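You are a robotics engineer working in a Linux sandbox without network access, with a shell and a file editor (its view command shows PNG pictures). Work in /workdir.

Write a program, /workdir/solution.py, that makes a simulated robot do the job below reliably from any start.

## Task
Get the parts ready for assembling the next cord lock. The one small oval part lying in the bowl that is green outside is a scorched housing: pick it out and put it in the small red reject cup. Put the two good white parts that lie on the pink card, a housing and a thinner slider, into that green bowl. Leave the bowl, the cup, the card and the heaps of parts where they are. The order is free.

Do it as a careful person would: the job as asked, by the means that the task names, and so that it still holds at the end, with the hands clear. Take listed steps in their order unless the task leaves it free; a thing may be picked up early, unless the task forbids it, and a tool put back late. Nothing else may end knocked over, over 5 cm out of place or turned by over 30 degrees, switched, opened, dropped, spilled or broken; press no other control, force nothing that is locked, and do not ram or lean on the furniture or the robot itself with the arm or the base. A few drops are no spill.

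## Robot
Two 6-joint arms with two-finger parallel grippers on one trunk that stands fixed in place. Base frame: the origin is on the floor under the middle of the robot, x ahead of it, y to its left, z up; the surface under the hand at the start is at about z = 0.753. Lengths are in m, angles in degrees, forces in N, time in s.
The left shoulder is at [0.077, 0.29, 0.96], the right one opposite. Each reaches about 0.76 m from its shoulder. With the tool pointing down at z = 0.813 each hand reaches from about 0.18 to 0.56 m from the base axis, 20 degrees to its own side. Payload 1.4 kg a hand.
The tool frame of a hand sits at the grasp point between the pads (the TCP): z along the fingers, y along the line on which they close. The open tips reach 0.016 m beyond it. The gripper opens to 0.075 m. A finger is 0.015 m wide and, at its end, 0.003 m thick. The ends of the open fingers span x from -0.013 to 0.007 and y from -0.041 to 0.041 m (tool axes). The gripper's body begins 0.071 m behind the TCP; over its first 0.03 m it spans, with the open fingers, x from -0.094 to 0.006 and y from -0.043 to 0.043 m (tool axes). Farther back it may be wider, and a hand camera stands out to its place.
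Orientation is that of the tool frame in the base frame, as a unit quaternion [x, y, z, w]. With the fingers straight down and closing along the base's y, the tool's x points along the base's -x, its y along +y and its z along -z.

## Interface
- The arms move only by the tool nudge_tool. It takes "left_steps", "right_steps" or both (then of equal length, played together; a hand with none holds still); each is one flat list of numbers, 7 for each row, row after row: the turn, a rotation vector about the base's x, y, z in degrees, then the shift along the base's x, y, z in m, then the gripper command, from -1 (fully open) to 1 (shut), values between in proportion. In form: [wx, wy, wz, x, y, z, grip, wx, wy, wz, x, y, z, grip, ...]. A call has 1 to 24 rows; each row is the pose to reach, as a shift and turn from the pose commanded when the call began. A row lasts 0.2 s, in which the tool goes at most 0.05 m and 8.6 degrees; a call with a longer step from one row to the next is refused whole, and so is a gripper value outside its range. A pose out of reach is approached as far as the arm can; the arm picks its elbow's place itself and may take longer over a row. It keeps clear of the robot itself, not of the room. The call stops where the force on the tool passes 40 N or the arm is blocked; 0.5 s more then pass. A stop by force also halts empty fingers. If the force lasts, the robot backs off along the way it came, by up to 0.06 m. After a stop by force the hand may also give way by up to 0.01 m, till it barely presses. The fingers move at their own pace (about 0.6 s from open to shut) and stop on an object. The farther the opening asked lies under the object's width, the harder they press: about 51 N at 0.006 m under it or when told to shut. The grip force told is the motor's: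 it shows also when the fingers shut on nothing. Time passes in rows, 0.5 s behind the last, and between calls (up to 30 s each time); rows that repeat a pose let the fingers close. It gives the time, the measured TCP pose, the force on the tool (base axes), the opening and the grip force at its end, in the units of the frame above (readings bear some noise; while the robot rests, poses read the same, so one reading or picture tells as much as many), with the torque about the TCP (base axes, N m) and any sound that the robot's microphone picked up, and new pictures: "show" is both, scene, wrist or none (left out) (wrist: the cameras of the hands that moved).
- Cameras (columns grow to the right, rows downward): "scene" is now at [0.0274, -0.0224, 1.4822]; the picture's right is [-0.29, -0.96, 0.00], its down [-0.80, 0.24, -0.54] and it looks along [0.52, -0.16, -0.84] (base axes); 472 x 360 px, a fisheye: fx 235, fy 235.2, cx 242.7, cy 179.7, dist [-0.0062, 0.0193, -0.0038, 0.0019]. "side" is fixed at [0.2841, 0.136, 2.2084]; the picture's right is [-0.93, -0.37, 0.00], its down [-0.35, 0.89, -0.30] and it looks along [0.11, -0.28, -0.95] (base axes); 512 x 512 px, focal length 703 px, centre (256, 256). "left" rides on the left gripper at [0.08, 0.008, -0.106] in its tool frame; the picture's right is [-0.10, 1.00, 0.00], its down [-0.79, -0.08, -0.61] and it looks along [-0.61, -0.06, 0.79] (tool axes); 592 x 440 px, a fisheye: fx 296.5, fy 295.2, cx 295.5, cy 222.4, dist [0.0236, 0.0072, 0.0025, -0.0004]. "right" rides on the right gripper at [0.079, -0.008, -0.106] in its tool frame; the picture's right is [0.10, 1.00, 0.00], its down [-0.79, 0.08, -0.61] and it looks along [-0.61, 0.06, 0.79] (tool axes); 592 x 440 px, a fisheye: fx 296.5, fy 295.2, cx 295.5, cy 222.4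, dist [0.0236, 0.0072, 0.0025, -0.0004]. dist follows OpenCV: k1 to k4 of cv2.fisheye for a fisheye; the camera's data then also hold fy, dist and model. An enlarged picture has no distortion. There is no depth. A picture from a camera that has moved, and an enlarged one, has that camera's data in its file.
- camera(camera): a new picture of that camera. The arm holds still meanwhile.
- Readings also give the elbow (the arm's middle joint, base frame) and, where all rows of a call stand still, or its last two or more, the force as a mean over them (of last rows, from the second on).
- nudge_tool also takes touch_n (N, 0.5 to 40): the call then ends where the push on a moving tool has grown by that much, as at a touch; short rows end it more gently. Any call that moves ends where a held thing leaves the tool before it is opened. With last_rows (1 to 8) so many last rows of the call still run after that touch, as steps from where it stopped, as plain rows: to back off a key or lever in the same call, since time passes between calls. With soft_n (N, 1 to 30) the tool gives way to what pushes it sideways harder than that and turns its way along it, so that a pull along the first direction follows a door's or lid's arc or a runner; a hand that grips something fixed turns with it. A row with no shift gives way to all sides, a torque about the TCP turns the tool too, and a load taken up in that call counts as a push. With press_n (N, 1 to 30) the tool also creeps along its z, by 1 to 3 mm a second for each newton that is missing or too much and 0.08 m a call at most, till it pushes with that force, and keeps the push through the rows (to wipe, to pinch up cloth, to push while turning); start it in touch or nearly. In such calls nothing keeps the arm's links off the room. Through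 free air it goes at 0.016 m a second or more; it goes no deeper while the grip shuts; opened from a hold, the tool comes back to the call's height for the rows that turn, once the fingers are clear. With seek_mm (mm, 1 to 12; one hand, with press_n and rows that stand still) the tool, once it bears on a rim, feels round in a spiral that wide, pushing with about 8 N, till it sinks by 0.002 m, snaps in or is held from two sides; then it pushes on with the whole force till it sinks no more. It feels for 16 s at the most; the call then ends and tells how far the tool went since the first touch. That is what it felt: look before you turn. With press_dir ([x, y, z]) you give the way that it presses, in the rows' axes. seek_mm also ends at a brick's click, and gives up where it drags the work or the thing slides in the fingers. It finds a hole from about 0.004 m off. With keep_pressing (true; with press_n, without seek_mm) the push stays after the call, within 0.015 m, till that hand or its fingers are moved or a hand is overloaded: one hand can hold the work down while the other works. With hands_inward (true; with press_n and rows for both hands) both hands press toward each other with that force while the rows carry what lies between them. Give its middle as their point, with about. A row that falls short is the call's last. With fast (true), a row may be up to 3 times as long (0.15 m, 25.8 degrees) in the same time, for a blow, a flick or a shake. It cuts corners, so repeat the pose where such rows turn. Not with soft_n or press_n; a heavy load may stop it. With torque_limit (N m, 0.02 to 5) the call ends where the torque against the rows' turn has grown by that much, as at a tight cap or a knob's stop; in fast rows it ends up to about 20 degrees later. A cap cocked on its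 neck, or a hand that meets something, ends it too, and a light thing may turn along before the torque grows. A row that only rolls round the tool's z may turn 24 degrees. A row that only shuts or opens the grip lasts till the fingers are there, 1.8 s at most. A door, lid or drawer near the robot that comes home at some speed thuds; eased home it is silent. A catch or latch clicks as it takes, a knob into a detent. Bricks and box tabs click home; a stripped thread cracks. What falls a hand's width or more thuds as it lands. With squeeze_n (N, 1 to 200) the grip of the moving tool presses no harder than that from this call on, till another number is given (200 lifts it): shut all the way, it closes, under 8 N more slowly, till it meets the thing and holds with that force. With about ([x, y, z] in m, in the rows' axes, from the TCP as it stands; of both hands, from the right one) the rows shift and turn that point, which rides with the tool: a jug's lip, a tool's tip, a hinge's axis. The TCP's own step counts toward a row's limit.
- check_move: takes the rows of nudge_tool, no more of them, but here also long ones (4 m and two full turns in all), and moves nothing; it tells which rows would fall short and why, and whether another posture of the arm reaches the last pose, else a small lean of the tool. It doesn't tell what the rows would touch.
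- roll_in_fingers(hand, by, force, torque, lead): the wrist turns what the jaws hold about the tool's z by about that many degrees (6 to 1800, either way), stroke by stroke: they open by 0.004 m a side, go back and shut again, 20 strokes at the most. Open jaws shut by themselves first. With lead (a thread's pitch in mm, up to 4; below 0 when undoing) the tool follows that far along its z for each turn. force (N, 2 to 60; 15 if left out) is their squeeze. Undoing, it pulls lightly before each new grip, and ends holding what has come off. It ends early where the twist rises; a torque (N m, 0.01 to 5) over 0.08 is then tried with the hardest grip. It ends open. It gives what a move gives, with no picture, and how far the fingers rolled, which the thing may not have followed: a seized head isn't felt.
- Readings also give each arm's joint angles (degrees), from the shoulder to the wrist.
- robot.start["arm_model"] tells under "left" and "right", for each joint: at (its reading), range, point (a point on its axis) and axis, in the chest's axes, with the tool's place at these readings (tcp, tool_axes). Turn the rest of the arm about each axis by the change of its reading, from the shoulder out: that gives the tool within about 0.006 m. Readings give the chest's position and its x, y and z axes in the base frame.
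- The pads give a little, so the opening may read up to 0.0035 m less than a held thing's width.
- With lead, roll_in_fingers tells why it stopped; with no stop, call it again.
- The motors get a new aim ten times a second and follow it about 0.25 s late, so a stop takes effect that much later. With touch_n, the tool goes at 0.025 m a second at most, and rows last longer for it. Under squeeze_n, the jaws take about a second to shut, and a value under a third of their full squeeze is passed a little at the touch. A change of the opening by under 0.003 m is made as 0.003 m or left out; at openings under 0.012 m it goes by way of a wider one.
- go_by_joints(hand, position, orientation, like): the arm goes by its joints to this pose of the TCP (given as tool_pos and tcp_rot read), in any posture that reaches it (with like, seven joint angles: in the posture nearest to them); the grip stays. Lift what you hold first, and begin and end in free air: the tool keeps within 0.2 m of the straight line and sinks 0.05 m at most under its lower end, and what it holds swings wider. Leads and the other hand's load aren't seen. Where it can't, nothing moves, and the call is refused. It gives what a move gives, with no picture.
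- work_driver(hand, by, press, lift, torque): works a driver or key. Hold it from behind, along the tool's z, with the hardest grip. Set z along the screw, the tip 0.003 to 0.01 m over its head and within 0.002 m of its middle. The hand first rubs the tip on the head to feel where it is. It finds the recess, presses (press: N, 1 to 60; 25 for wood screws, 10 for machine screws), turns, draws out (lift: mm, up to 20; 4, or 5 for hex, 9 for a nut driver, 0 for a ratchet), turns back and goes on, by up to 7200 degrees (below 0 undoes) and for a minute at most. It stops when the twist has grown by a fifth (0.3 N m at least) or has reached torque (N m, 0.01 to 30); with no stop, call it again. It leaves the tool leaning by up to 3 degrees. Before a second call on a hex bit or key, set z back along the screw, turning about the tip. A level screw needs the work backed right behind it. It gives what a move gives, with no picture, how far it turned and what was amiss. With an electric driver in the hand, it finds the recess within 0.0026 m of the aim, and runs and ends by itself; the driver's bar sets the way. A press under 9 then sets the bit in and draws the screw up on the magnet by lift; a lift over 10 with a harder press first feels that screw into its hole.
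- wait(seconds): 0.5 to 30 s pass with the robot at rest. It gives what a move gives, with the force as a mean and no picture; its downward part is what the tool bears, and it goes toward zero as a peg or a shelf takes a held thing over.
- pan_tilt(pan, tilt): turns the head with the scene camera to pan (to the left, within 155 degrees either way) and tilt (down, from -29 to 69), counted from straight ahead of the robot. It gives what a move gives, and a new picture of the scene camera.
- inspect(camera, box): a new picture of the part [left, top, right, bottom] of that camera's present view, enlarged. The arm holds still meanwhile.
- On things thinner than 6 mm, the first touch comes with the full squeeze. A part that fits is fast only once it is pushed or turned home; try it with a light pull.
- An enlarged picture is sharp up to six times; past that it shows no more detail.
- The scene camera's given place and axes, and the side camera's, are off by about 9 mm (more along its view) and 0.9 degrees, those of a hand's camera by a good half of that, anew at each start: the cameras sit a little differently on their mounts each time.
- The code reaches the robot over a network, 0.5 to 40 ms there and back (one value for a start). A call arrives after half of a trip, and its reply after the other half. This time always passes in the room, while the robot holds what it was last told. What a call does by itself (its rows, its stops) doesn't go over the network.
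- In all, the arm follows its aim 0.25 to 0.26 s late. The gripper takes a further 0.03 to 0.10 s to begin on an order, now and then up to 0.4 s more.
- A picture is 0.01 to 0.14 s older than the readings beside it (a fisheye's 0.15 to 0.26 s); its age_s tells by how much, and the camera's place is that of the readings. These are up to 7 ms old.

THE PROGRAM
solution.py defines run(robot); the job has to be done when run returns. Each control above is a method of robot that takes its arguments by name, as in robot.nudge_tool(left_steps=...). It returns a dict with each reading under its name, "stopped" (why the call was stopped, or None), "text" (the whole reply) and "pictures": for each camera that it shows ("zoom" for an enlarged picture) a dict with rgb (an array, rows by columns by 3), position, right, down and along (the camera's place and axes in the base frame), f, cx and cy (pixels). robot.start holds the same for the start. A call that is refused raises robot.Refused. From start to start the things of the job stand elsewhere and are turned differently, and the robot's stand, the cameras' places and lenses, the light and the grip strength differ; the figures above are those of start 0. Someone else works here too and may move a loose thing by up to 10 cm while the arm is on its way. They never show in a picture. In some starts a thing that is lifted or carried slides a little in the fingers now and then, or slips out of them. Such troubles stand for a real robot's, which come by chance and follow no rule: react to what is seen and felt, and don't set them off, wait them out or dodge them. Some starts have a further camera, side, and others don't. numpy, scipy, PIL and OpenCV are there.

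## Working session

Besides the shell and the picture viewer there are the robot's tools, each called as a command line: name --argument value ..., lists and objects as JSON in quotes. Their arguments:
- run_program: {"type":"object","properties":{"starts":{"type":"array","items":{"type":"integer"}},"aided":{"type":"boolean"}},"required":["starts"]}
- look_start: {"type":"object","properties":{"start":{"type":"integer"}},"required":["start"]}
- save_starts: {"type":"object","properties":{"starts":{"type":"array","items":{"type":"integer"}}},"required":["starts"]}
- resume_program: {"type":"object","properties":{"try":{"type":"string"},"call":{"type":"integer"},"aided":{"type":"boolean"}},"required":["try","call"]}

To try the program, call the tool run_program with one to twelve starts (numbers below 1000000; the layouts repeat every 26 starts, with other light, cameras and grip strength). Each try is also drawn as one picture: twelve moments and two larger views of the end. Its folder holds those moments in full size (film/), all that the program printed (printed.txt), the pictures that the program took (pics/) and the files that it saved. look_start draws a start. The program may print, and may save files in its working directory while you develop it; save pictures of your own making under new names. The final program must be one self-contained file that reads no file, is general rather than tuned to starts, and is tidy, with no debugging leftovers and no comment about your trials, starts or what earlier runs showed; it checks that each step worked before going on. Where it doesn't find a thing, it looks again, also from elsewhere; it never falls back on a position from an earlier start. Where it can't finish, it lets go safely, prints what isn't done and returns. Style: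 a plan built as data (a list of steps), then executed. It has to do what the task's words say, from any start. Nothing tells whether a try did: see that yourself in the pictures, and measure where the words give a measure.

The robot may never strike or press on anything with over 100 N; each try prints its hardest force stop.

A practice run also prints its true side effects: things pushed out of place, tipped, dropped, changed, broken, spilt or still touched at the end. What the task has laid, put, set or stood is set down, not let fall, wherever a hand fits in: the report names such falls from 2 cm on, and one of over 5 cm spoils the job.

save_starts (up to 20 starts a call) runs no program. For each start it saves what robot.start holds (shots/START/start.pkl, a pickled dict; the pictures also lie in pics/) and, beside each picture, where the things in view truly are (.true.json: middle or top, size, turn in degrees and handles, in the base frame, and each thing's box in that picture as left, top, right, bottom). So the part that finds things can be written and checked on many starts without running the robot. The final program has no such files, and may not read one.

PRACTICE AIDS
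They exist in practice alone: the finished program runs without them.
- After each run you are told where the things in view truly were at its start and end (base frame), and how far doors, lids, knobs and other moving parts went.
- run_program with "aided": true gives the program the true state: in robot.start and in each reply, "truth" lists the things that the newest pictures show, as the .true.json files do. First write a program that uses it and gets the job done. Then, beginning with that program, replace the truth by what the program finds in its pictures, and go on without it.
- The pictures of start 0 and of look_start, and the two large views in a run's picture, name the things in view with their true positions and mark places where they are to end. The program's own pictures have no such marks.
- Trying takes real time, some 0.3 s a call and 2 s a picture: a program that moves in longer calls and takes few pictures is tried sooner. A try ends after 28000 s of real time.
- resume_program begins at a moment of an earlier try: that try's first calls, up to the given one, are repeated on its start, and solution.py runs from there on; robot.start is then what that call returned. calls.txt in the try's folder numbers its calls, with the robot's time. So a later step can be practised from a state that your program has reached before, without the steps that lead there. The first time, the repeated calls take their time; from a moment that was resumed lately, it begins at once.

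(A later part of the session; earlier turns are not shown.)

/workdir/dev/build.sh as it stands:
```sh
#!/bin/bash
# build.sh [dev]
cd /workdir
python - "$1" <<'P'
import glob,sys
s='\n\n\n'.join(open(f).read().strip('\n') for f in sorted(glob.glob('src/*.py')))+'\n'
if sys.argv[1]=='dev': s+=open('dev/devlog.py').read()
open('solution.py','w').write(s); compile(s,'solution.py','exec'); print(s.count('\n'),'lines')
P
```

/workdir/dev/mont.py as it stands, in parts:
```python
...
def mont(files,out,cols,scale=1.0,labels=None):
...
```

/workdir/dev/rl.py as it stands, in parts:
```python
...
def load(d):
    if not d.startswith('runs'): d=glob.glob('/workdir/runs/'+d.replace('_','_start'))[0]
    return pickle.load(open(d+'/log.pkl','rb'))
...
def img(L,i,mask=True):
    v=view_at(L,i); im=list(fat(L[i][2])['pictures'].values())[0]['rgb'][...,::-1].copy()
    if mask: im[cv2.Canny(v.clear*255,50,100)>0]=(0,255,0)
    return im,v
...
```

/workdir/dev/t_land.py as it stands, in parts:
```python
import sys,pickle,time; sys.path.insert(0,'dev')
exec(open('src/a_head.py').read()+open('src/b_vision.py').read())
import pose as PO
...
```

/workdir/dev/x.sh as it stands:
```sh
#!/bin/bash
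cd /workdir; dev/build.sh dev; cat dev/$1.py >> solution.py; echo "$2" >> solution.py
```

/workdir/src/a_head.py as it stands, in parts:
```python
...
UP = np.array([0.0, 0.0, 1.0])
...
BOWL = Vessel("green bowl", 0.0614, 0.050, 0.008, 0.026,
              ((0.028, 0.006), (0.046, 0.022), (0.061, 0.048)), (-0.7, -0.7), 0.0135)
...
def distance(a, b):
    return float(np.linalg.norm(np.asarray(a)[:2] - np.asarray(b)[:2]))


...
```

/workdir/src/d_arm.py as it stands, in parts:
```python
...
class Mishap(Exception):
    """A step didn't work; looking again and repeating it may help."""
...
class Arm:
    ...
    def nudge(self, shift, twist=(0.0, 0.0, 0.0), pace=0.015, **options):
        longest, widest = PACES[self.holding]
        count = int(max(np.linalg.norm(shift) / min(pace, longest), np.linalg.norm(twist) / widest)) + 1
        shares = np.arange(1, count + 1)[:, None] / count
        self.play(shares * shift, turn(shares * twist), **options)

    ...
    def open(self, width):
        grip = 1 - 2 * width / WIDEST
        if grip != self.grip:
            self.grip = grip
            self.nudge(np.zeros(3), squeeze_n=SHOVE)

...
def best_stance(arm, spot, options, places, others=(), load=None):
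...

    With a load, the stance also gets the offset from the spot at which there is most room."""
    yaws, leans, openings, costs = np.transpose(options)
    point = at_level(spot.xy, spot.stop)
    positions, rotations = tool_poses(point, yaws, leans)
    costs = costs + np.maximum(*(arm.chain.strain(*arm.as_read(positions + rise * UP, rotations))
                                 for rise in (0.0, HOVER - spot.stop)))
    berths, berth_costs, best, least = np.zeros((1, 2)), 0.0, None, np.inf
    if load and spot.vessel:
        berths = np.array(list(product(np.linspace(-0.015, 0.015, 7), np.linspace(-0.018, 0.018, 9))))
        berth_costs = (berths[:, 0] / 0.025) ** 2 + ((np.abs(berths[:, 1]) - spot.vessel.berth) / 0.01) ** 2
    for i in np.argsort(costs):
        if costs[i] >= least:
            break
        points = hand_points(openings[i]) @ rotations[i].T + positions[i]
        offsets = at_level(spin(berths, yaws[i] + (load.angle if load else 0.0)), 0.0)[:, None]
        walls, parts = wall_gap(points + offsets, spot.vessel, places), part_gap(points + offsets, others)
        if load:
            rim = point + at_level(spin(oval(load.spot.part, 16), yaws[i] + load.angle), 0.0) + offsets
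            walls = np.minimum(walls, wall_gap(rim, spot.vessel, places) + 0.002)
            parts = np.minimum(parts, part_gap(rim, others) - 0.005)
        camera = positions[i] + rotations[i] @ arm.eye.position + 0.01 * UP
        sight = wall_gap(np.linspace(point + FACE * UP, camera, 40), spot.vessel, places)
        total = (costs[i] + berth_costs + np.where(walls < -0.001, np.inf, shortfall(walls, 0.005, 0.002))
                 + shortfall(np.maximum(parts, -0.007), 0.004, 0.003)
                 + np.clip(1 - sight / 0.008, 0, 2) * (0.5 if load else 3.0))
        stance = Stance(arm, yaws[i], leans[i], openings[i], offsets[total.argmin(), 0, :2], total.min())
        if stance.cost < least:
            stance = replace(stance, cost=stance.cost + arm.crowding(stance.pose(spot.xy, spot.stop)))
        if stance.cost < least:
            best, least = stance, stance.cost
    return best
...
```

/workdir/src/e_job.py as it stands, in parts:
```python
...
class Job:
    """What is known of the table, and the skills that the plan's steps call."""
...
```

run_program --starts '[52,55,71,1]' --aided true

```text
start 52: the program ran to its end; ended at 305 s after 253 calls; force stops 0; side effects: none; picture: runs/040_start52/film.png
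truly, at the start (base frame, m): scorched cord lock housing middle [0.43, 0.05, 0.761], turned 90.0 degrees; reject cup middle [0.309, -0.125, 0.768], turned 66.0 degrees; cord lock housing middle [0.53, -0.06, 0.754], turned 90.0 degrees; weighing bowl middle [0.43, 0.05, 0.775], turned 90.0 degrees; cord lock slider middle [0.531, -0.1, 0.753], turned 90.0 degrees; cord lock housing middle [0.77, -0.613, 0.768], turned 10.0 degrees; cord lock housing middle [0.745, -0.606, 0.766], turned -152.0 degrees; cord lock housing middle [0.737, -0.595, 0.76], turned -102.0 degrees; cord lock housing middle [0.77, -0.577, 0.763], turned 168.0 degrees; cord lock housing middle [0.759, -0.588, 0.769], turned 123.0 degrees; cord lock housing middle [0.783, -0.588, 0.767], turned 174.0 degrees; cord lock housing middle [0.742, -0.579, 0.765], turned 139.0 degrees; cord lock housing middle [0.712, -0.606, 0.759], turned -32.0 degrees; cord lock housing middle [0.731, -0.626, 0.766], turned -59.0 degrees; cord lock housing middle [0.764, -0.565, 0.77], turned 23.0 degrees; cord lock housing middle [0.752, -0.536, 0.757], turned -139.0 degrees
truly, at the end (base frame, m): scorched cord lock housing middle [0.436, 0.067, 0.761], turned 132.0 degrees; reject cup middle [0.309, -0.125, 0.768], turned 66.0 degrees; cord lock housing middle [0.53, -0.06, 0.754], turned 90.0 degrees; weighing bowl middle [0.429, 0.049, 0.775], turned 90.0 degrees; cord lock slider middle [0.531, -0.1, 0.753], turned 90.0 degrees; cord lock housing middle [0.77, -0.613, 0.768], turned 10.0 degrees; cord lock housing middle [0.745, -0.606, 0.766], turned -152.0 degrees; cord lock housing middle [0.737, -0.595, 0.76], turned -102.0 degrees; cord lock housing middle [0.77, -0.577, 0.763], turned 168.0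 degrees; cord lock housing middle [0.759, -0.588, 0.769], turned 123.0 degrees; cord lock housing middle [0.783, -0.588, 0.767], turned 174.0 degrees; cord lock housing middle [0.742, -0.579, 0.765], turned 139.0 degrees; cord lock housing middle [0.712, -0.606, 0.759], turned -32.0 degrees; cord lock housing middle [0.731, -0.626, 0.766], turned -59.0 degrees; cord lock housing middle [0.764, -0.565, 0.77], turned 23.0 degrees; cord lock housing middle [0.752, -0.536, 0.757], turned -139.0 degrees
sq3 16.8/6 16.8/6 16.2/3 16.2/3 16.2/3 16.2/3 16.2/3 ok 35s
sq15 16.2/12 16.2/12 16.2/12 16.2/12 16.2/12 16.2/11 16.2/11 ok 35s
sq3 16.5/5 16.5/7 16.5/7 16.5/5 16.5/6 16.5/6 16.5/5 ok 35s
sq15 25.1/11 25.1/11 24.8/10 24.8/11 LOST z85 14s
sq3 d gets at the scorched housing
sq15 d gets at the scorched housing
sq3 d gets at the scorched housing
sq15 d gets at the scorched housing
sq3 d gets at the scorched housing
sq15 d gets at the scorched housing
robot s 305, calls 226, real s 748

start 55: the program ran to its end; ended at 361 s after 303 calls; force stops 0; side effects: none; picture: runs/040_start55/film.png
truly, at the start (base frame, m): scorched cord lock housing middle [0.43, 0.05, 0.761], turned 90.0 degrees; reject cup middle [0.425, -0.214, 0.768], turned -155.0 degrees; cord lock housing middle [0.53, -0.06, 0.754], turned 90.0 degrees; weighing bowl middle [0.43, 0.05, 0.775], turned 90.0 degrees; cord lock slider middle [0.531, -0.1, 0.753], turned 90.0 degrees; cord lock housing middle [0.77, -0.613, 0.768], turned 10.0 degrees; cord lock housing middle [0.744, -0.606, 0.766], turned -152.0 degrees; cord lock housing middle [0.77, -0.577, 0.763], turned 168.0 degrees; cord lock housing middle [0.759, -0.589, 0.769], turned 123.0 degrees; cord lock housing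 middle [0.783, -0.588, 0.767], turned 174.0 degrees; cord lock housing middle [0.742, -0.579, 0.765], turned 139.0 degrees; cord lock housing middle [0.712, -0.607, 0.759], turned -32.0 degrees; cord lock housing middle [0.731, -0.627, 0.766], turned -59.0 degrees; cord lock housing middle [0.764, -0.565, 0.77], turned 23.0 degrees; cord lock housing middle [0.752, -0.536, 0.757], turned -139.0 degrees; cord lock housing middle [0.741, -0.557, 0.76], turned 6.0 degrees
truly, at the end (base frame, m): scorched cord lock housing middle [0.43, 0.024, 0.766], turned 176.0 degrees; reject cup middle [0.425, -0.214, 0.768], turned -155.0 degrees; cord lock housing middle [0.53, -0.06, 0.754], turned 90.0 degrees; weighing bowl middle [0.43, 0.049, 0.775], turned 90.0 degrees; cord lock slider middle [0.531, -0.1, 0.753], turned 90.0 degrees; cord lock housing middle [0.77, -0.613, 0.768], turned 10.0 degrees; cord lock housing middle [0.744, -0.606, 0.766], turned -152.0 degrees; cord lock housing middle [0.77, -0.577, 0.763], turned 168.0 degrees; cord lock housing middle [0.759, -0.589, 0.769], turned 123.0 degrees; cord lock housing middle [0.783, -0.588, 0.767], turned 174.0 degrees; cord lock housing middle [0.742, -0.579, 0.765], turned 139.0 degrees; cord lock housing middle [0.712, -0.607, 0.759], turned -32.0 degrees; cord lock housing middle [0.731, -0.627, 0.766], turned -59.0 degrees; cord lock housing middle [0.764, -0.565, 0.77], turned 23.0 degrees; cord lock housing middle [0.752, -0.536, 0.757], turned -139.0 degrees; cord lock housing middle [0.741, -0.557, 0.76], turned 6.0 degrees
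sq3 16.0/6 16.0/7 16.0/6 15.8/5 15.8/4 15.8/4 15.8/4 ok 36s
sq15 16.4/15 16.4/15 16.4/16 16.0/14 16.0/14 16.0/14 16.0/14 ok 36s
sq3 16.6/6 16.6/6 16.6/6 16.6/6 16.6/6 16.6/6 16.6/6 ok 34s
sq15 16.2/15 16.2/15 16.2/14 16.2/15 16.2/14 16.2/14 16.2/14 ok 34s
sq3 25.4/6 LOST z101 8s
olution.py", line 1611, in _run
    job.pick_up(job.locate(SCORCHED, BOWL, BOWL), BOWL)
                ~~~~~~~~~~^^^^^^^^^^^^^^^^^^^^^^
  File "solution.py", line 1567, in g
    out = f(self, *a, **k)
  File "solution.py", line 1248, in locate
    raise GiveUp(f"the {part.name} can't be seen")
<run_path>.GiveUp: the scorched housing can't be seen

robot s 360, calls 267, real s 872

start 71: the program ran to its end; ended at 623 s after 567 calls; force stops 0; side effects: none; picture: runs/040_start71/film.png
truly, at the start (base frame, m): scorched cord lock housing middle [0.339, -0.269, 0.761], turned 45.0 degrees; reject cup middle [0.202, -0.214, 0.768], turned -8.0 degrees; cord lock housing middle [0.332, -0.417, 0.754], turned 45.0 degrees; weighing bowl middle [0.339, -0.269, 0.775], turned 45.0 degrees; cord lock slider middle [0.305, -0.446, 0.753], turned 45.0 degrees; cord lock housing middle [0.111, -0.978, 0.768], turned -35.0 degrees; cord lock housing middle [0.098, -0.955, 0.766], turned 163.0 degrees; cord lock housing middle [0.1, -0.942, 0.76], turned -147.0 degrees; cord lock housing middle [0.136, -0.953, 0.763], turned 123.0 degrees; cord lock housing middle [0.12, -0.953, 0.769], turned 78.0 degrees; cord lock housing middle [0.138, -0.97, 0.767], turned 129.0 degrees; cord lock housing middle [0.115, -0.934, 0.765], turned 94.0 degrees; cord lock housing middle [0.074, -0.932, 0.759], turned -77.0 degrees; cord lock housing middle [0.074, -0.96, 0.766],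 turned -104.0 degrees; cord lock housing middle [0.14, -0.94, 0.77], turned -22.0 degrees; cord lock housing middle [0.13, -0.918, 0.76], turned -40.0 degrees
truly, at the end (base frame, m): scorched cord lock housing middle [0.338, -0.261, 0.761], turned 20.0 degrees; reject cup middle [0.202, -0.214, 0.768], turned -8.0 degrees; cord lock housing middle [0.332, -0.417, 0.754], turned 45.0 degrees; weighing bowl middle [0.339, -0.269, 0.775], turned 45.0 degrees; cord lock slider middle [0.305, -0.446, 0.753], turned 45.0 degrees; cord lock housing middle [0.111, -0.978, 0.768], turned -35.0 degrees; cord lock housing middle [0.098, -0.955, 0.766], turned 163.0 degrees; cord lock housing middle [0.1, -0.942, 0.76], turned -147.0 degrees; cord lock housing middle [0.136, -0.953, 0.763], turned 123.0 degrees; cord lock housing middle [0.12, -0.953, 0.769], turned 78.0 degrees; cord lock housing middle [0.138, -0.97, 0.767], turned 129.0 degrees; cord lock housing middle [0.115, -0.934, 0.765], turned 94.0 degrees; cord lock housing middle [0.074, -0.932, 0.759], turned -77.0 degrees; cord lock housing middle [0.074, -0.96, 0.766], turned -104.0 degrees; cord lock housing middle [0.14, -0.94, 0.77], turned -22.0 degrees; cord lock housing middle [0.13, -0.918, 0.76], turned -40.0 degrees
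sq3 16.7/8 16.5/6 16.5/6 16.5/6 16.5/6 16.5/6 16.5/6 ok 33s
sq15 16.0/15 15.5/12 15.5/12 15.5/13 15.5/12 15.5/12 15.5/12 ok 36s
sq3 25.6/6 25.6/6 25.6/6 25.3/4 25.3/5 25.3/5 25.3/4 ok 38s
sq15 16.1/14 16.1/14 16.1/14 15.5/12 15.5/12 15.5/12 15.5/11 ok 37s
sq3 16.5/5 16.5/5 16.5/5 16.5/5 16.5/6 16.5/5 16.5/5 ok 35s
sq15 16.2/14 16.2/14 16.2/15 16.2/15 16.2/15 16.2/15 16.2/14 ok 35s
sq3 16.7/3 16.7/3 16.7/4 16.7/3 16.7/4 16.7/3 16.7/3 ok 34s
sq15 25.1/15 25.1/15 24.8/14 24.8/14 24.8/14 24.8/15 24.8/14 ok 37s
sq3 25.5/4 25.5/5 25.5/4 25.5/4 25.5/4 25.5/4 25.5/5 ok 34s
sq15 16.2/16 16.2/15 16.2/15 16.2/16 16.2/15 16.2/15 16.2/16 ok 38s
robot s 623, calls 436, real s 1308

start 1: the program ran to its end; ended at 776 s after 663 calls; force stops 0; side effects: none; picture: runs/040_start1/film.png
truly, at the start (base frame, m): scorched cord lock housing middle [0.43, 0.1, 0.761], turned 90.0 degrees; reject cup middle [0.397, -0.163, 0.768], turned -167.0 degrees; cord lock housing middle [0.53, -0.01, 0.754], turned 90.0 degrees; weighing bowl middle [0.43, 0.1, 0.775], turned 90.0 degrees; cord lock slider middle [0.531, -0.05, 0.753], turned 90.0 degrees; cord lock housing middle [0.77, -0.563, 0.768], turned 10.0 degrees; cord lock housing middle [0.745, -0.556, 0.766], turned -152.0 degrees; cord lock housing middle [0.737, -0.545, 0.76], turned -102.0 degrees; cord lock housing middle [0.77, -0.527, 0.763], turned 168.0 degrees; cord lock housing middle [0.759, -0.538, 0.769], turned 123.0 degrees; cord lock housing middle [0.783, -0.538, 0.767], turned 174.0 degrees; cord lock housing middle [0.742, -0.529, 0.765], turned 139.0 degrees; cord lock housing middle [0.712, -0.556, 0.759], turned -32.0 degrees; cord lock housing middle [0.731, -0.576, 0.766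], turned -59.0 degrees; cord lock housing middle [0.764, -0.515, 0.77], turned 23.0 degrees; cord lock housing middle [0.752, -0.486, 0.757], turned -139.0 degrees
truly, at the end (base frame, m): scorched cord lock housing middle [0.426, 0.106, 0.761], turned 77.0 degrees; reject cup middle [0.397, -0.163, 0.768], turned -167.0 degrees; cord lock housing middle [0.53, -0.01, 0.754], turned 90.0 degrees; weighing bowl middle [0.432, 0.099, 0.775], turned 89.0 degrees; cord lock slider middle [0.531, -0.05, 0.753], turned 90.0 degrees; cord lock housing middle [0.77, -0.563, 0.768], turned 10.0 degrees; cord lock housing middle [0.745, -0.556, 0.766], turned -152.0 degrees; cord lock housing middle [0.737, -0.545, 0.76], turned -102.0 degrees; cord lock housing middle [0.77, -0.527, 0.763], turned 168.0 degrees; cord lock housing middle [0.759, -0.538, 0.769], turned 123.0 degrees; cord lock housing middle [0.783, -0.538, 0.767], turned 174.0 degrees; cord lock housing middle [0.742, -0.529, 0.765], turned 139.0 degrees; cord lock housing middle [0.712, -0.556, 0.759], turned -32.0 degrees; cord lock housing middle [0.731, -0.576, 0.766], turned -59.0 degrees; cord lock housing middle [0.764, -0.515, 0.77], turned 23.0 degrees; cord lock housing middle [0.752, -0.486, 0.757], turned -139.0 degrees
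sq3 16.7/6 16.7/6 16.7/5 16.7/6 16.7/5 16.7/5 16.7/5 ok 34s
sq15 16.3/9 16.3/10 16.3/9 16.3/10 16.3/9 16.3/9 16.3/9 ok 36s
sq3 16.7/5 16.7/6 16.7/5 16.7/6 16.7/6 16.7/6 16.7/5 ok 35s
sq15 16.3/15 16.3/14 16.3/14 16.3/14 16.3/14 16.3/14 16.3/14 ok 35s
sq3 16.7/2 16.7/3 16.7/2 16.7/3 16.7/3 16.7/2 16.7/2 ok 37s
sq15 16.3/12 16.3/13 16.3/12 16.3/12 16.3/13 16.3/13 16.3/13 ok 34s
sq3 16.7/6 16.7/6 16.7/6 16.7/6 16.7/6 16.7/6 16.7/6 ok 35s
sq15 16.3/13 16.3/13 16.3/13 16.3/13 16.3/13 16.3/13 16.3/13 ok 35s
sq3 16.3/7 16.3/6 16.3/6 16.3/6 16.3/6 16.3/6 16.3/7 ok 34s
sq15 16.3/10 16.3/10 16.3/10 16.3/10 16.3/10 16.3/10 16.3/10 ok 35s
robot s 776, calls 587, real s 1530
```

```bash
cd /workdir && grep -A14 "left the tool" runs/040_start55/notes.txt | grep -E "parts|look" | head -5 | cut -c1-150; grep "parts .*0.035" runs/040_start55/notes.txt | tail -2;  grep -A24 "left the tool" runs/040_start52/notes.txt | grep -E "parts|look|check" | head -6 | cut -c1-150; cat dev/t_pic.py dev/mont.py
```

```text
220 297.2 look right tilt [-0.2 -1.9] shift [-0.1  0.6 -0.7] bowl[434.3  45. ]  cup[ 419.9 -217.5] card[ 527.8 -107.5]
221 297.2 parts [423.6  45.8] 0.05 | 
223 301.6 look right tilt [ 0.  -2.1] shift [-0.1  0.6  0.8] bowl[433.4  44.8] card[ 527.5 -108.2]
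224 301.6 parts [423.6  45.8] 0.06 | 
225 301.6 parts [523.6  45.8] 0.06 | 
233 313.3 parts [433.9  44.6] 0.035 | 
266 360.1 parts [433.8  44.5] 0.035 | 
203 275.6 look right tilt [2.3 1.3] shift [ 0.2  0.5 -2.1] bowl[429.6  52.6]  cup[ 323.1 -130.2] card[540.3 -88. ]
204 275.6 parts [411.9  25.3] 0.05 | 
206 280.5 look right tilt [1.7 2. ] shift [ 0.2  0.5 -2.1] bowl[431.7  55.3] card[542.1 -86.2]
207 280.5 parts [411.9  25.3] 0.06 | scorched@[437.4  73.8] 136 bowl 1.60
211 288.0 look right tilt [1.9 2.3] shift [ 0.2  0.5 -1.8] bowl[432.6  56.2] card[542.3 -86. ]
212 288.0 parts [432.6  56.2] 0.035 | scorched@[438.5  74.6] 136 bowl 1.56
import sys; sys.path.insert(0,'dev')
from rl import *
L=load(sys.argv[1]); idx=[int(a) for a in sys.argv[2:]]; out=[]; lab=[]
for i in idx:
    im=img(L,i,False)[0]; h,w=im.shape[:2]; im=cv2.resize(im[h//4:-h//4,w//6:-w//6],(520,390),interpolation=cv2.INTER_CUBIC)
    im=(255*(im/im.max())**0.6).astype(np.uint8)
    t=[t for t in L[i][2].get('truth',[]) if 'slider' in t['name']][:1]
    out.append(im); lab.append(f"{i} {t and (t[0]['centre'],t[0]['yaw'],t[0]['tilt'])}")
mont(out,'dev/m1.png',3,1.0,lab)
import sys,cv2,numpy as np
def mont(files,out,cols,scale=1.0,labels=None):
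    ims=[cv2.imread(f) if isinstance(f,str) else f for f in files]
    ims=[cv2.resize(i,None,fx=scale,fy=scale,interpolation=cv2.INTER_AREA if scale<1 else cv2.INTER_CUBIC) for i in ims]
    h=max(i.shape[0] for i in ims); w=max(i.shape[1] for i in ims)
    rows=(len(ims)+cols-1)//cols
    M=np.zeros((rows*h,cols*w,3),np.uint8)
    for k,i in enumerate(ims):
        r,c=divmod(k,cols); M[r*h:r*h+i.shape[0],c*w:c*w+i.shape[1]]=i
        if labels: cv2.putText(M,str(labels[k]),(c*w+3,r*h+16),0,0.55,(0,255,255),1,cv2.LINE_AA)
    cv2.imwrite(out,M)
if __name__=='__main__':
    out,cols,scale=sys.argv[1],int(sys.argv[2]),float(sys.argv[3])
    mont(sys.argv[4:],out,cols,scale,[ '/'.join(f.split('/')[-3::2]) for f in sys.argv[4:]])
```

```bash
cd /workdir && python - <<'P'
import sys; sys.path.insert(0,'dev')
from rl import *
ims=[];lab=[]
for r,idx in (('040_55',(221,233)),('040_52',(204,212))):
    L=load(r)
    for i in idx:
        ims.append(img(L,i,False)[0]); lab.append(f'{r} {i}')
        print([t for t in L[i][2].get('truth',[]) if 'scorch' in t['name']])
mont(ims,'dev/m1.png',4,0.55,lab)
P
```

```text
[{'name': 'scorched cord lock housing', 'centre': [0.43, 0.024, 0.766], 'size': [0.026, 0.017, 0.006], 'yaw': 176.0, 'tilt': 90, 'foot_top_z': [0.756, 0.776]}]
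[{'name': 'scorched cord lock housing', 'centre': [0.43, 0.024, 0.766], 'size': [0.026, 0.017, 0.006], 'yaw': 176.0, 'tilt': 90, 'foot_top_z': [0.756, 0.776]}]
[{'name': 'scorched cord lock housing', 'centre': [0.436, 0.067, 0.761], 'size': [0.026, 0.017, 0.006], 'yaw': 132.0, 'tilt': 0, 'foot_top_z': [0.758, 0.764]}]
[{'name': 'scorched cord lock housing', 'centre': [0.436, 0.067, 0.761], 'size': [0.026, 0.017, 0.006], 'yaw': 132.0, 'tilt': 0, 'foot_top_z': [0.758, 0.764]}]
```

View /workdir/dev/m1.png

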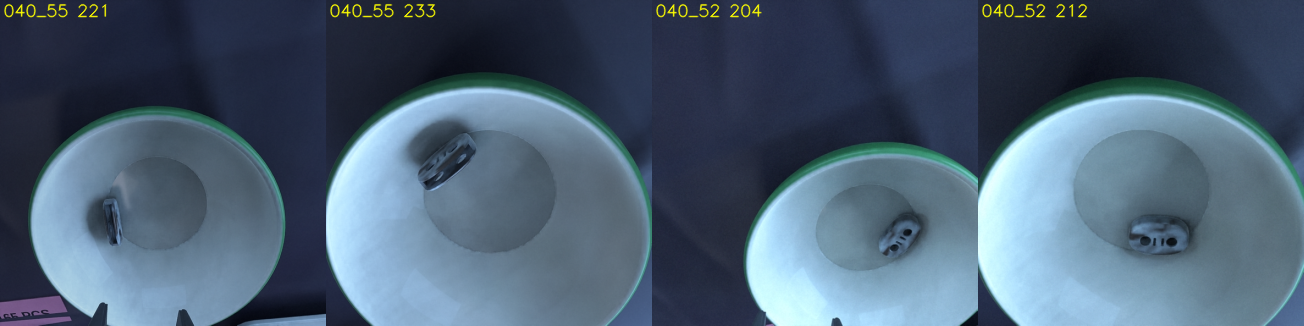

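```bash
cd /workdir && cat > dev/ed.py <<'E'
def sub(p, pairs):
    s=open(p).read()
    for a,b in pairs:
        assert s.count(a)==1, (s.count(a), a)
        s=s.replace(a,b)
    open(p,'w').write(s)
def between(p,a,b):
    s=open(p).read(); i=s.index(a); return s[i:s.index(b,i)]
H,V,C,A,J=('/workdir/src/%s.py'%n for n in ('a_head','b_vision','c_parts','d_arm','e_job'))
E
python - <<'P'
import sys; sys.path.insert(0,'dev')
from ed import *
sub(A,[('np.where(walls < -0.001, np.inf,','np.where(walls < -brush, np.inf,'),
('''    if load and spot.vessel:
''','''    brush = 0.001 if load else 0.006        # empty fingers may slide down the foot of a wall
    if load and spot.vessel:
''')])
P
cat > dev/x_drop.py <<'E'


DROPPED = set()
_look_into = Job.look_into
def look_into(self, vessel):
    _look_into(self, vessel)
    part = self.load.spot.part
    if vessel is BOWL and part not in DROPPED:
        DROPPED.add(part)
        self.arm.open(self.arm.opening + 0.006); self.arm.nudge(UP * 0.001)
        t = self.robot.camera(camera=self.arm.side).get('truth', [])
        print('dropped', part.name, [(x['centre'], x['tilt']) for x in t if 'lock' in x['name'] and distance(x['centre'], self.places[BOWL]) < 0.12])
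        raise Mishap('dropped')
Job.look_into = look_into
E
dev/x.sh x_drop ""
```

```text
1602 lines
```

run_program --starts '[41,42,46,48]' --aided true

```text
start 41: the program ran to its end; ended at 255 s after 262 calls; force stops 0; side effects: housing was dropped, not set down; slider in work was dropped, not set down; cord lock housing was let fall 5 cm into its place; cord lock slider was let fall 8 cm into its place; picture: runs/041_start41/film.png
truly, at the start (base frame, m): scorched cord lock housing middle [0.43, 0.05, 0.761], turned 90.0 degrees; reject cup middle [0.309, -0.111, 0.768], turned 94.0 degrees; cord lock housing middle [0.53, -0.06, 0.754], turned 90.0 degrees; weighing bowl middle [0.43, 0.05, 0.775], turned 90.0 degrees; cord lock slider middle [0.531, -0.1, 0.753], turned 90.0 degrees; cord lock housing middle [0.77, -0.613, 0.768], turned 10.0 degrees; cord lock housing middle [0.745, -0.606, 0.766], turned -152.0 degrees; cord lock housing middle [0.77, -0.577, 0.763], turned 168.0 degrees; cord lock housing middle [0.759, -0.588, 0.769], turned 123.0 degrees; cord lock housing middle [0.783, -0.588, 0.767], turned 174.0 degrees; cord lock housing middle [0.742, -0.579, 0.765], turned 139.0 degrees; cord lock housing middle [0.712, -0.606, 0.759], turned -32.0 degrees; cord lock housing middle [0.731, -0.626, 0.766], turned -59.0 degrees; cord lock housing middle [0.764, -0.565, 0.77], turned 23.0 degrees; cord lock housing middle [0.752, -0.536, 0.757], turned -139.0 degrees; cord lock housing middle [0.742, -0.557, 0.76], turned 6.0 degrees
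truly, at the end (base frame, m): scorched cord lock housing middle [0.295, -0.119, 0.761], turned 22.0 degrees; reject cup middle [0.309, -0.111, 0.768], turned 94.0 degrees; cord lock housing middle [0.425, 0.057, 0.761], turned -151.0 degrees; weighing bowl middle [0.43, 0.05, 0.775], turned 90.0 degrees; cord lock slider middle [0.435, 0.038, 0.76], turned -149.0 degrees; cord lock housing middle [0.77, -0.613, 0.768], turned 10.0 degrees; cord lock housing middle [0.745, -0.606, 0.766], turned -152.0 degrees; cord lock housing middle [0.77, -0.577, 0.763], turned 168.0 degrees; cord lock housing middle [0.759, -0.588, 0.769], turned 123.0 degrees; cord lock housing middle [0.783, -0.588, 0.767], turned 174.0 degrees; cord lock housing middle [0.742, -0.579, 0.765], turned 139.0 degrees; cord lock housing middle [0.712, -0.606, 0.759], turned -32.0 degrees; cord lock housing middle [0.731, -0.626, 0.766], turned -59.0 degrees; cord lock housing middle [0.764, -0.565, 0.77], turned 23.0 degrees; cord lock housing middle [0.752, -0.536, 0.757], turned -139.0 degrees; cord lock housing middle [0.742, -0.557, 0.76], turned 6.0 degrees
dropped good housing [([0.435, 0.055, 0.761], 0)]
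Looking again: dropped.
dropped slider [([0.425, 0.057, 0.761], 0), ([0.447, 0.034, 0.76], 0)]
Looking again: dropped.
Done.
robot s 255, calls 189, real s 515

start 42: the program ran to its end; ended at 532 s after 476 calls; force stops 0; side effects: housing was dropped, not set down; cord lock housing was let fall 6 cm into its place; picture: runs/041_start42/film.png
truly, at the start (base frame, m): scorched cord lock housing middle [0.43, 0.05, 0.761], turned 90.0 degrees; reject cup middle [0.414, -0.087, 0.768], turned -38.0 degrees; cord lock housing middle [0.53, -0.06, 0.754], turned 90.0 degrees; weighing bowl middle [0.43, 0.05, 0.775], turned 90.0 degrees; cord lock slider middle [0.531, -0.1, 0.753], turned 90.0 degrees; cord lock housing middle [0.77, -0.613, 0.768], turned 10.0 degrees; cord lock housing middle [0.745, -0.606, 0.766], turned -152.0 degrees; cord lock housing middle [0.77, -0.577, 0.763], turned 168.0 degrees; cord lock housing middle [0.759, -0.588, 0.769], turned 123.0 degrees; cord lock housing middle [0.783, -0.588, 0.767], turned 174.0 degrees; cord lock housing middle [0.742, -0.579, 0.765], turned 139.0 degrees; cord lock housing middle [0.712, -0.606, 0.759], turned -32.0 degrees; cord lock housing middle [0.731, -0.626, 0.766], turned -59.0 degrees; cord lock housing middle [0.764, -0.565, 0.77], turned 23.0 degrees; cord lock housing middle [0.752, -0.536, 0.757], turned -139.0 degrees; cord lock housing middle [0.742, -0.557, 0.76], turned 6.0 degrees
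truly, at the end (base frame, m): scorched cord lock housing middle [0.428, -0.077, 0.761], turned 41.0 degrees; reject cup middle [0.414, -0.087, 0.768], turned -38.0 degrees; cord lock housing middle [0.409, 0.066, 0.768], turned 147.0 degrees; weighing bowl middle [0.43, 0.05, 0.775], turned 90.0 degrees; cord lock slider middle [0.433, 0.057, 0.76], turned -168.0 degrees; cord lock housing middle [0.77, -0.613, 0.768], turned 10.0 degrees; cord lock housing middle [0.745, -0.606, 0.766], turned -152.0 degrees; cord lock housing middle [0.77, -0.577, 0.763], turned 168.0 degrees; cord lock housing middle [0.759, -0.588, 0.769], turned 123.0 degrees; cord lock housing middle [0.783, -0.588, 0.767], turned 174.0 degrees; cord lock housing middle [0.742, -0.579, 0.765], turned 139.0 degrees; cord lock housing middle [0.712, -0.606, 0.759], turned -32.0 degrees; cord lock housing middle [0.731, -0.626, 0.766], turned -59.0 degrees; cord lock housing middle [0.764, -0.565, 0.77], turned 23.0 degrees; cord lock housing middle [0.752, -0.536, 0.757], turned -139.0 degrees; cord lock housing middle [0.742, -0.557, 0.76], turned 6.0 degrees
dropped good housing [([0.436, 0.039, 0.761], 0)]
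Looking again: dropped.
Looking again: the right arm stopped: stopped in row 12 (right hand): the held thing left the tool; the commanded pose is now the measured one.
dropped slider [([0.425, 0.069, 0.766], 90), ([0.421, 0.052, 0.76], 0)]
Looking again: dropped.
Looking again: the left hand meets the ground at a wrong height.
Looking again: the left hand meets the ground at a wrong height.
Not done: put the good housing in the green bowl (the good housing can't be seen); see that the good housing is still in the bowl (the good housing can't be seen)
robot s 532, calls 342, real s 1065

start 46: the program ran to its end; ended at 355 s after 328 calls; force stops 0; side effects: housing was dropped, not set down; slider in work was dropped, not set down; cord lock housing was let fall 6 cm into its place; cord lock slider was let fall 6 cm into its place; picture: runs/041_start46/film.png
truly, at the start (base frame, m): scorched cord lock housing middle [0.48, 0.05, 0.761], turned 90.0 degrees; reject cup middle [0.399, -0.175, 0.768], turned 156.0 degrees; cord lock housing middle [0.58, -0.06, 0.754], turned 90.0 degrees; weighing bowl middle [0.48, 0.05, 0.775], turned 90.0 degrees; cord lock slider middle [0.581, -0.1, 0.753], turned 90.0 degrees; cord lock housing middle [0.82, -0.613, 0.768], turned 10.0 degrees; cord lock housing middle [0.794, -0.606, 0.766], turned -152.0 degrees; cord lock housing middle [0.82, -0.577, 0.763], turned 168.0 degrees; cord lock housing middle [0.824, -0.608, 0.76], turned -83.0 degrees; cord lock housing middle [0.809, -0.589, 0.769], turned 123.0 degrees; cord lock housing middle [0.833, -0.588, 0.767], turned 174.0 degrees; cord lock housing middle [0.792, -0.579, 0.765], turned 139.0 degrees; cord lock housing middle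 [0.762, -0.607, 0.759], turned -32.0 degrees; cord lock housing middle [0.814, -0.565, 0.77], turned 23.0 degrees; cord lock housing middle [0.791, -0.557, 0.76], turned 6.0 degrees; cord lock housing middle [0.774, -0.614, 0.768], turned 114.0 degrees
truly, at the end (base frame, m): scorched cord lock housing middle [0.398, -0.193, 0.761], turned 101.0 degrees; reject cup middle [0.4, -0.175, 0.768], turned 157.0 degrees; cord lock housing middle [0.498, 0.059, 0.761], turned 101.0 degrees; weighing bowl middle [0.483, 0.05, 0.775], turned 89.0 degrees; cord lock slider middle [0.468, 0.053, 0.76], turned 88.0 degrees; cord lock housing middle [0.781, -0.571, 0.753], turned 145.0 degrees; cord lock housing middle [0.82, -0.613, 0.768], turned 10.0 degrees; cord lock housing middle [0.794, -0.606, 0.766], turned -152.0 degrees; cord lock housing middle [0.82, -0.577, 0.763], turned 168.0 degrees; cord lock housing middle [0.824, -0.608, 0.76], turned -83.0 degrees; cord lock housing middle [0.809, -0.589, 0.769], turned 123.0 degrees; cord lock housing middle [0.833, -0.588, 0.767], turned 174.0 degrees; cord lock housing middle [0.792, -0.579, 0.765], turned 139.0 degrees; cord lock housing middle [0.762, -0.607, 0.759], turned -32.0 degrees; cord lock housing middle [0.814, -0.565, 0.77], turned 23.0 degrees; cord lock housing middle [0.802, -0.536, 0.757], turned -139.0 degrees
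dropped good housing [([0.5, 0.054, 0.761], 0)]
Looking again: dropped.
dropped slider [([0.499, 0.054, 0.761], 0), ([0.479, 0.051, 0.76], 0)]
Looking again: dropped.
Done.
robot s 355, calls 262, real s 667

start 48: the program ran to its end; ended at 456 s after 443 calls; force stops 0; side effects: housing was dropped, not set down; cord lock housing was let fall 5 cm into its place; picture: runs/041_start48/film.png
truly, at the start (base frame, m): scorched cord lock housing middle [0.38, 0.1, 0.761], turned 90.0 degrees; reject cup middle [0.395, -0.189, 0.768], turned 9.0 degrees; cord lock housing middle [0.48, -0.01, 0.754], turned 90.0 degrees; weighing bowl middle [0.38, 0.1, 0.775], turned 90.0 degrees; cord lock slider middle [0.481, -0.05, 0.753], turned 90.0 degrees; cord lock housing middle [0.72, -0.563, 0.768], turned 10.0 degrees; cord lock housing middle [0.695, -0.556, 0.766], turned -152.0 degrees; cord lock housing middle [0.72, -0.527, 0.763], turned 168.0 degrees; cord lock housing middle [0.709, -0.538, 0.769], turned 123.0 degrees; cord lock housing middle [0.733, -0.538, 0.767], turned 174.0 degrees; cord lock housing middle [0.692, -0.529, 0.765], turned 139.0 degrees; cord lock housing middle [0.662, -0.556, 0.759], turned -32.0 degrees; cord lock housing middle [0.681, -0.576, 0.766], turned -59.0 degrees; cord lock housing middle [0.714, -0.515, 0.77], turned 23.0 degrees; cord lock housing middle [0.702, -0.486, 0.757], turned -139.0 degrees; cord lock housing middle [0.692, -0.507, 0.76], turned 6.0 degrees
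truly, at the end (base frame, m): scorched cord lock housing middle [0.384, -0.179, 0.761], turned -61.0 degrees; reject cup middle [0.394, -0.19, 0.768], turned 10.0 degrees; cord lock housing middle [0.381, 0.086, 0.761], turned -27.0 degrees; weighing bowl middle [0.385, 0.097, 0.775], turned 94.0 degrees; cord lock slider middle [0.393, 0.115, 0.76], turned 169.0 degrees; cord lock housing middle [0.72, -0.563, 0.768], turned 10.0 degrees; cord lock housing middle [0.695, -0.556, 0.766], turned -152.0 degrees; cord lock housing middle [0.72, -0.527, 0.763], turned 168.0 degrees; cord lock housing middle [0.709, -0.538, 0.769], turned 123.0 degrees; cord lock housing middle [0.733, -0.538, 0.767], turned 174.0 degrees; cord lock housing middle [0.692, -0.529, 0.765], turned 139.0 degrees; cord lock housing middle [0.662, -0.556, 0.759], turned -32.0 degrees; cord lock housing middle [0.714, -0.515, 0.77], turned 23.0 degrees; cord lock housing middle [0.702, -0.486, 0.757], turned -139.0 degrees; cord lock housing middle [0.692, -0.507, 0.76], turned 6.0 degrees; cord lock housing middle [0.675, -0.564, 0.768], turned 114.0 degrees
dropped good housing [([0.393, 0.098, 0.761], 0)]
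Looking again: dropped.
Looking again: the right arm stopped: stopped in row 4 (right hand): the held thing left the tool; the commanded pose is now the measured one.
Looking again: the left arm doesn't get to its place.
dropped slider [([0.379, 0.094, 0.761], 0), ([0.399, 0.107, 0.76], 0)]
Looking again: dropped.
Done.
robot s 456, calls 342, real s 822
```

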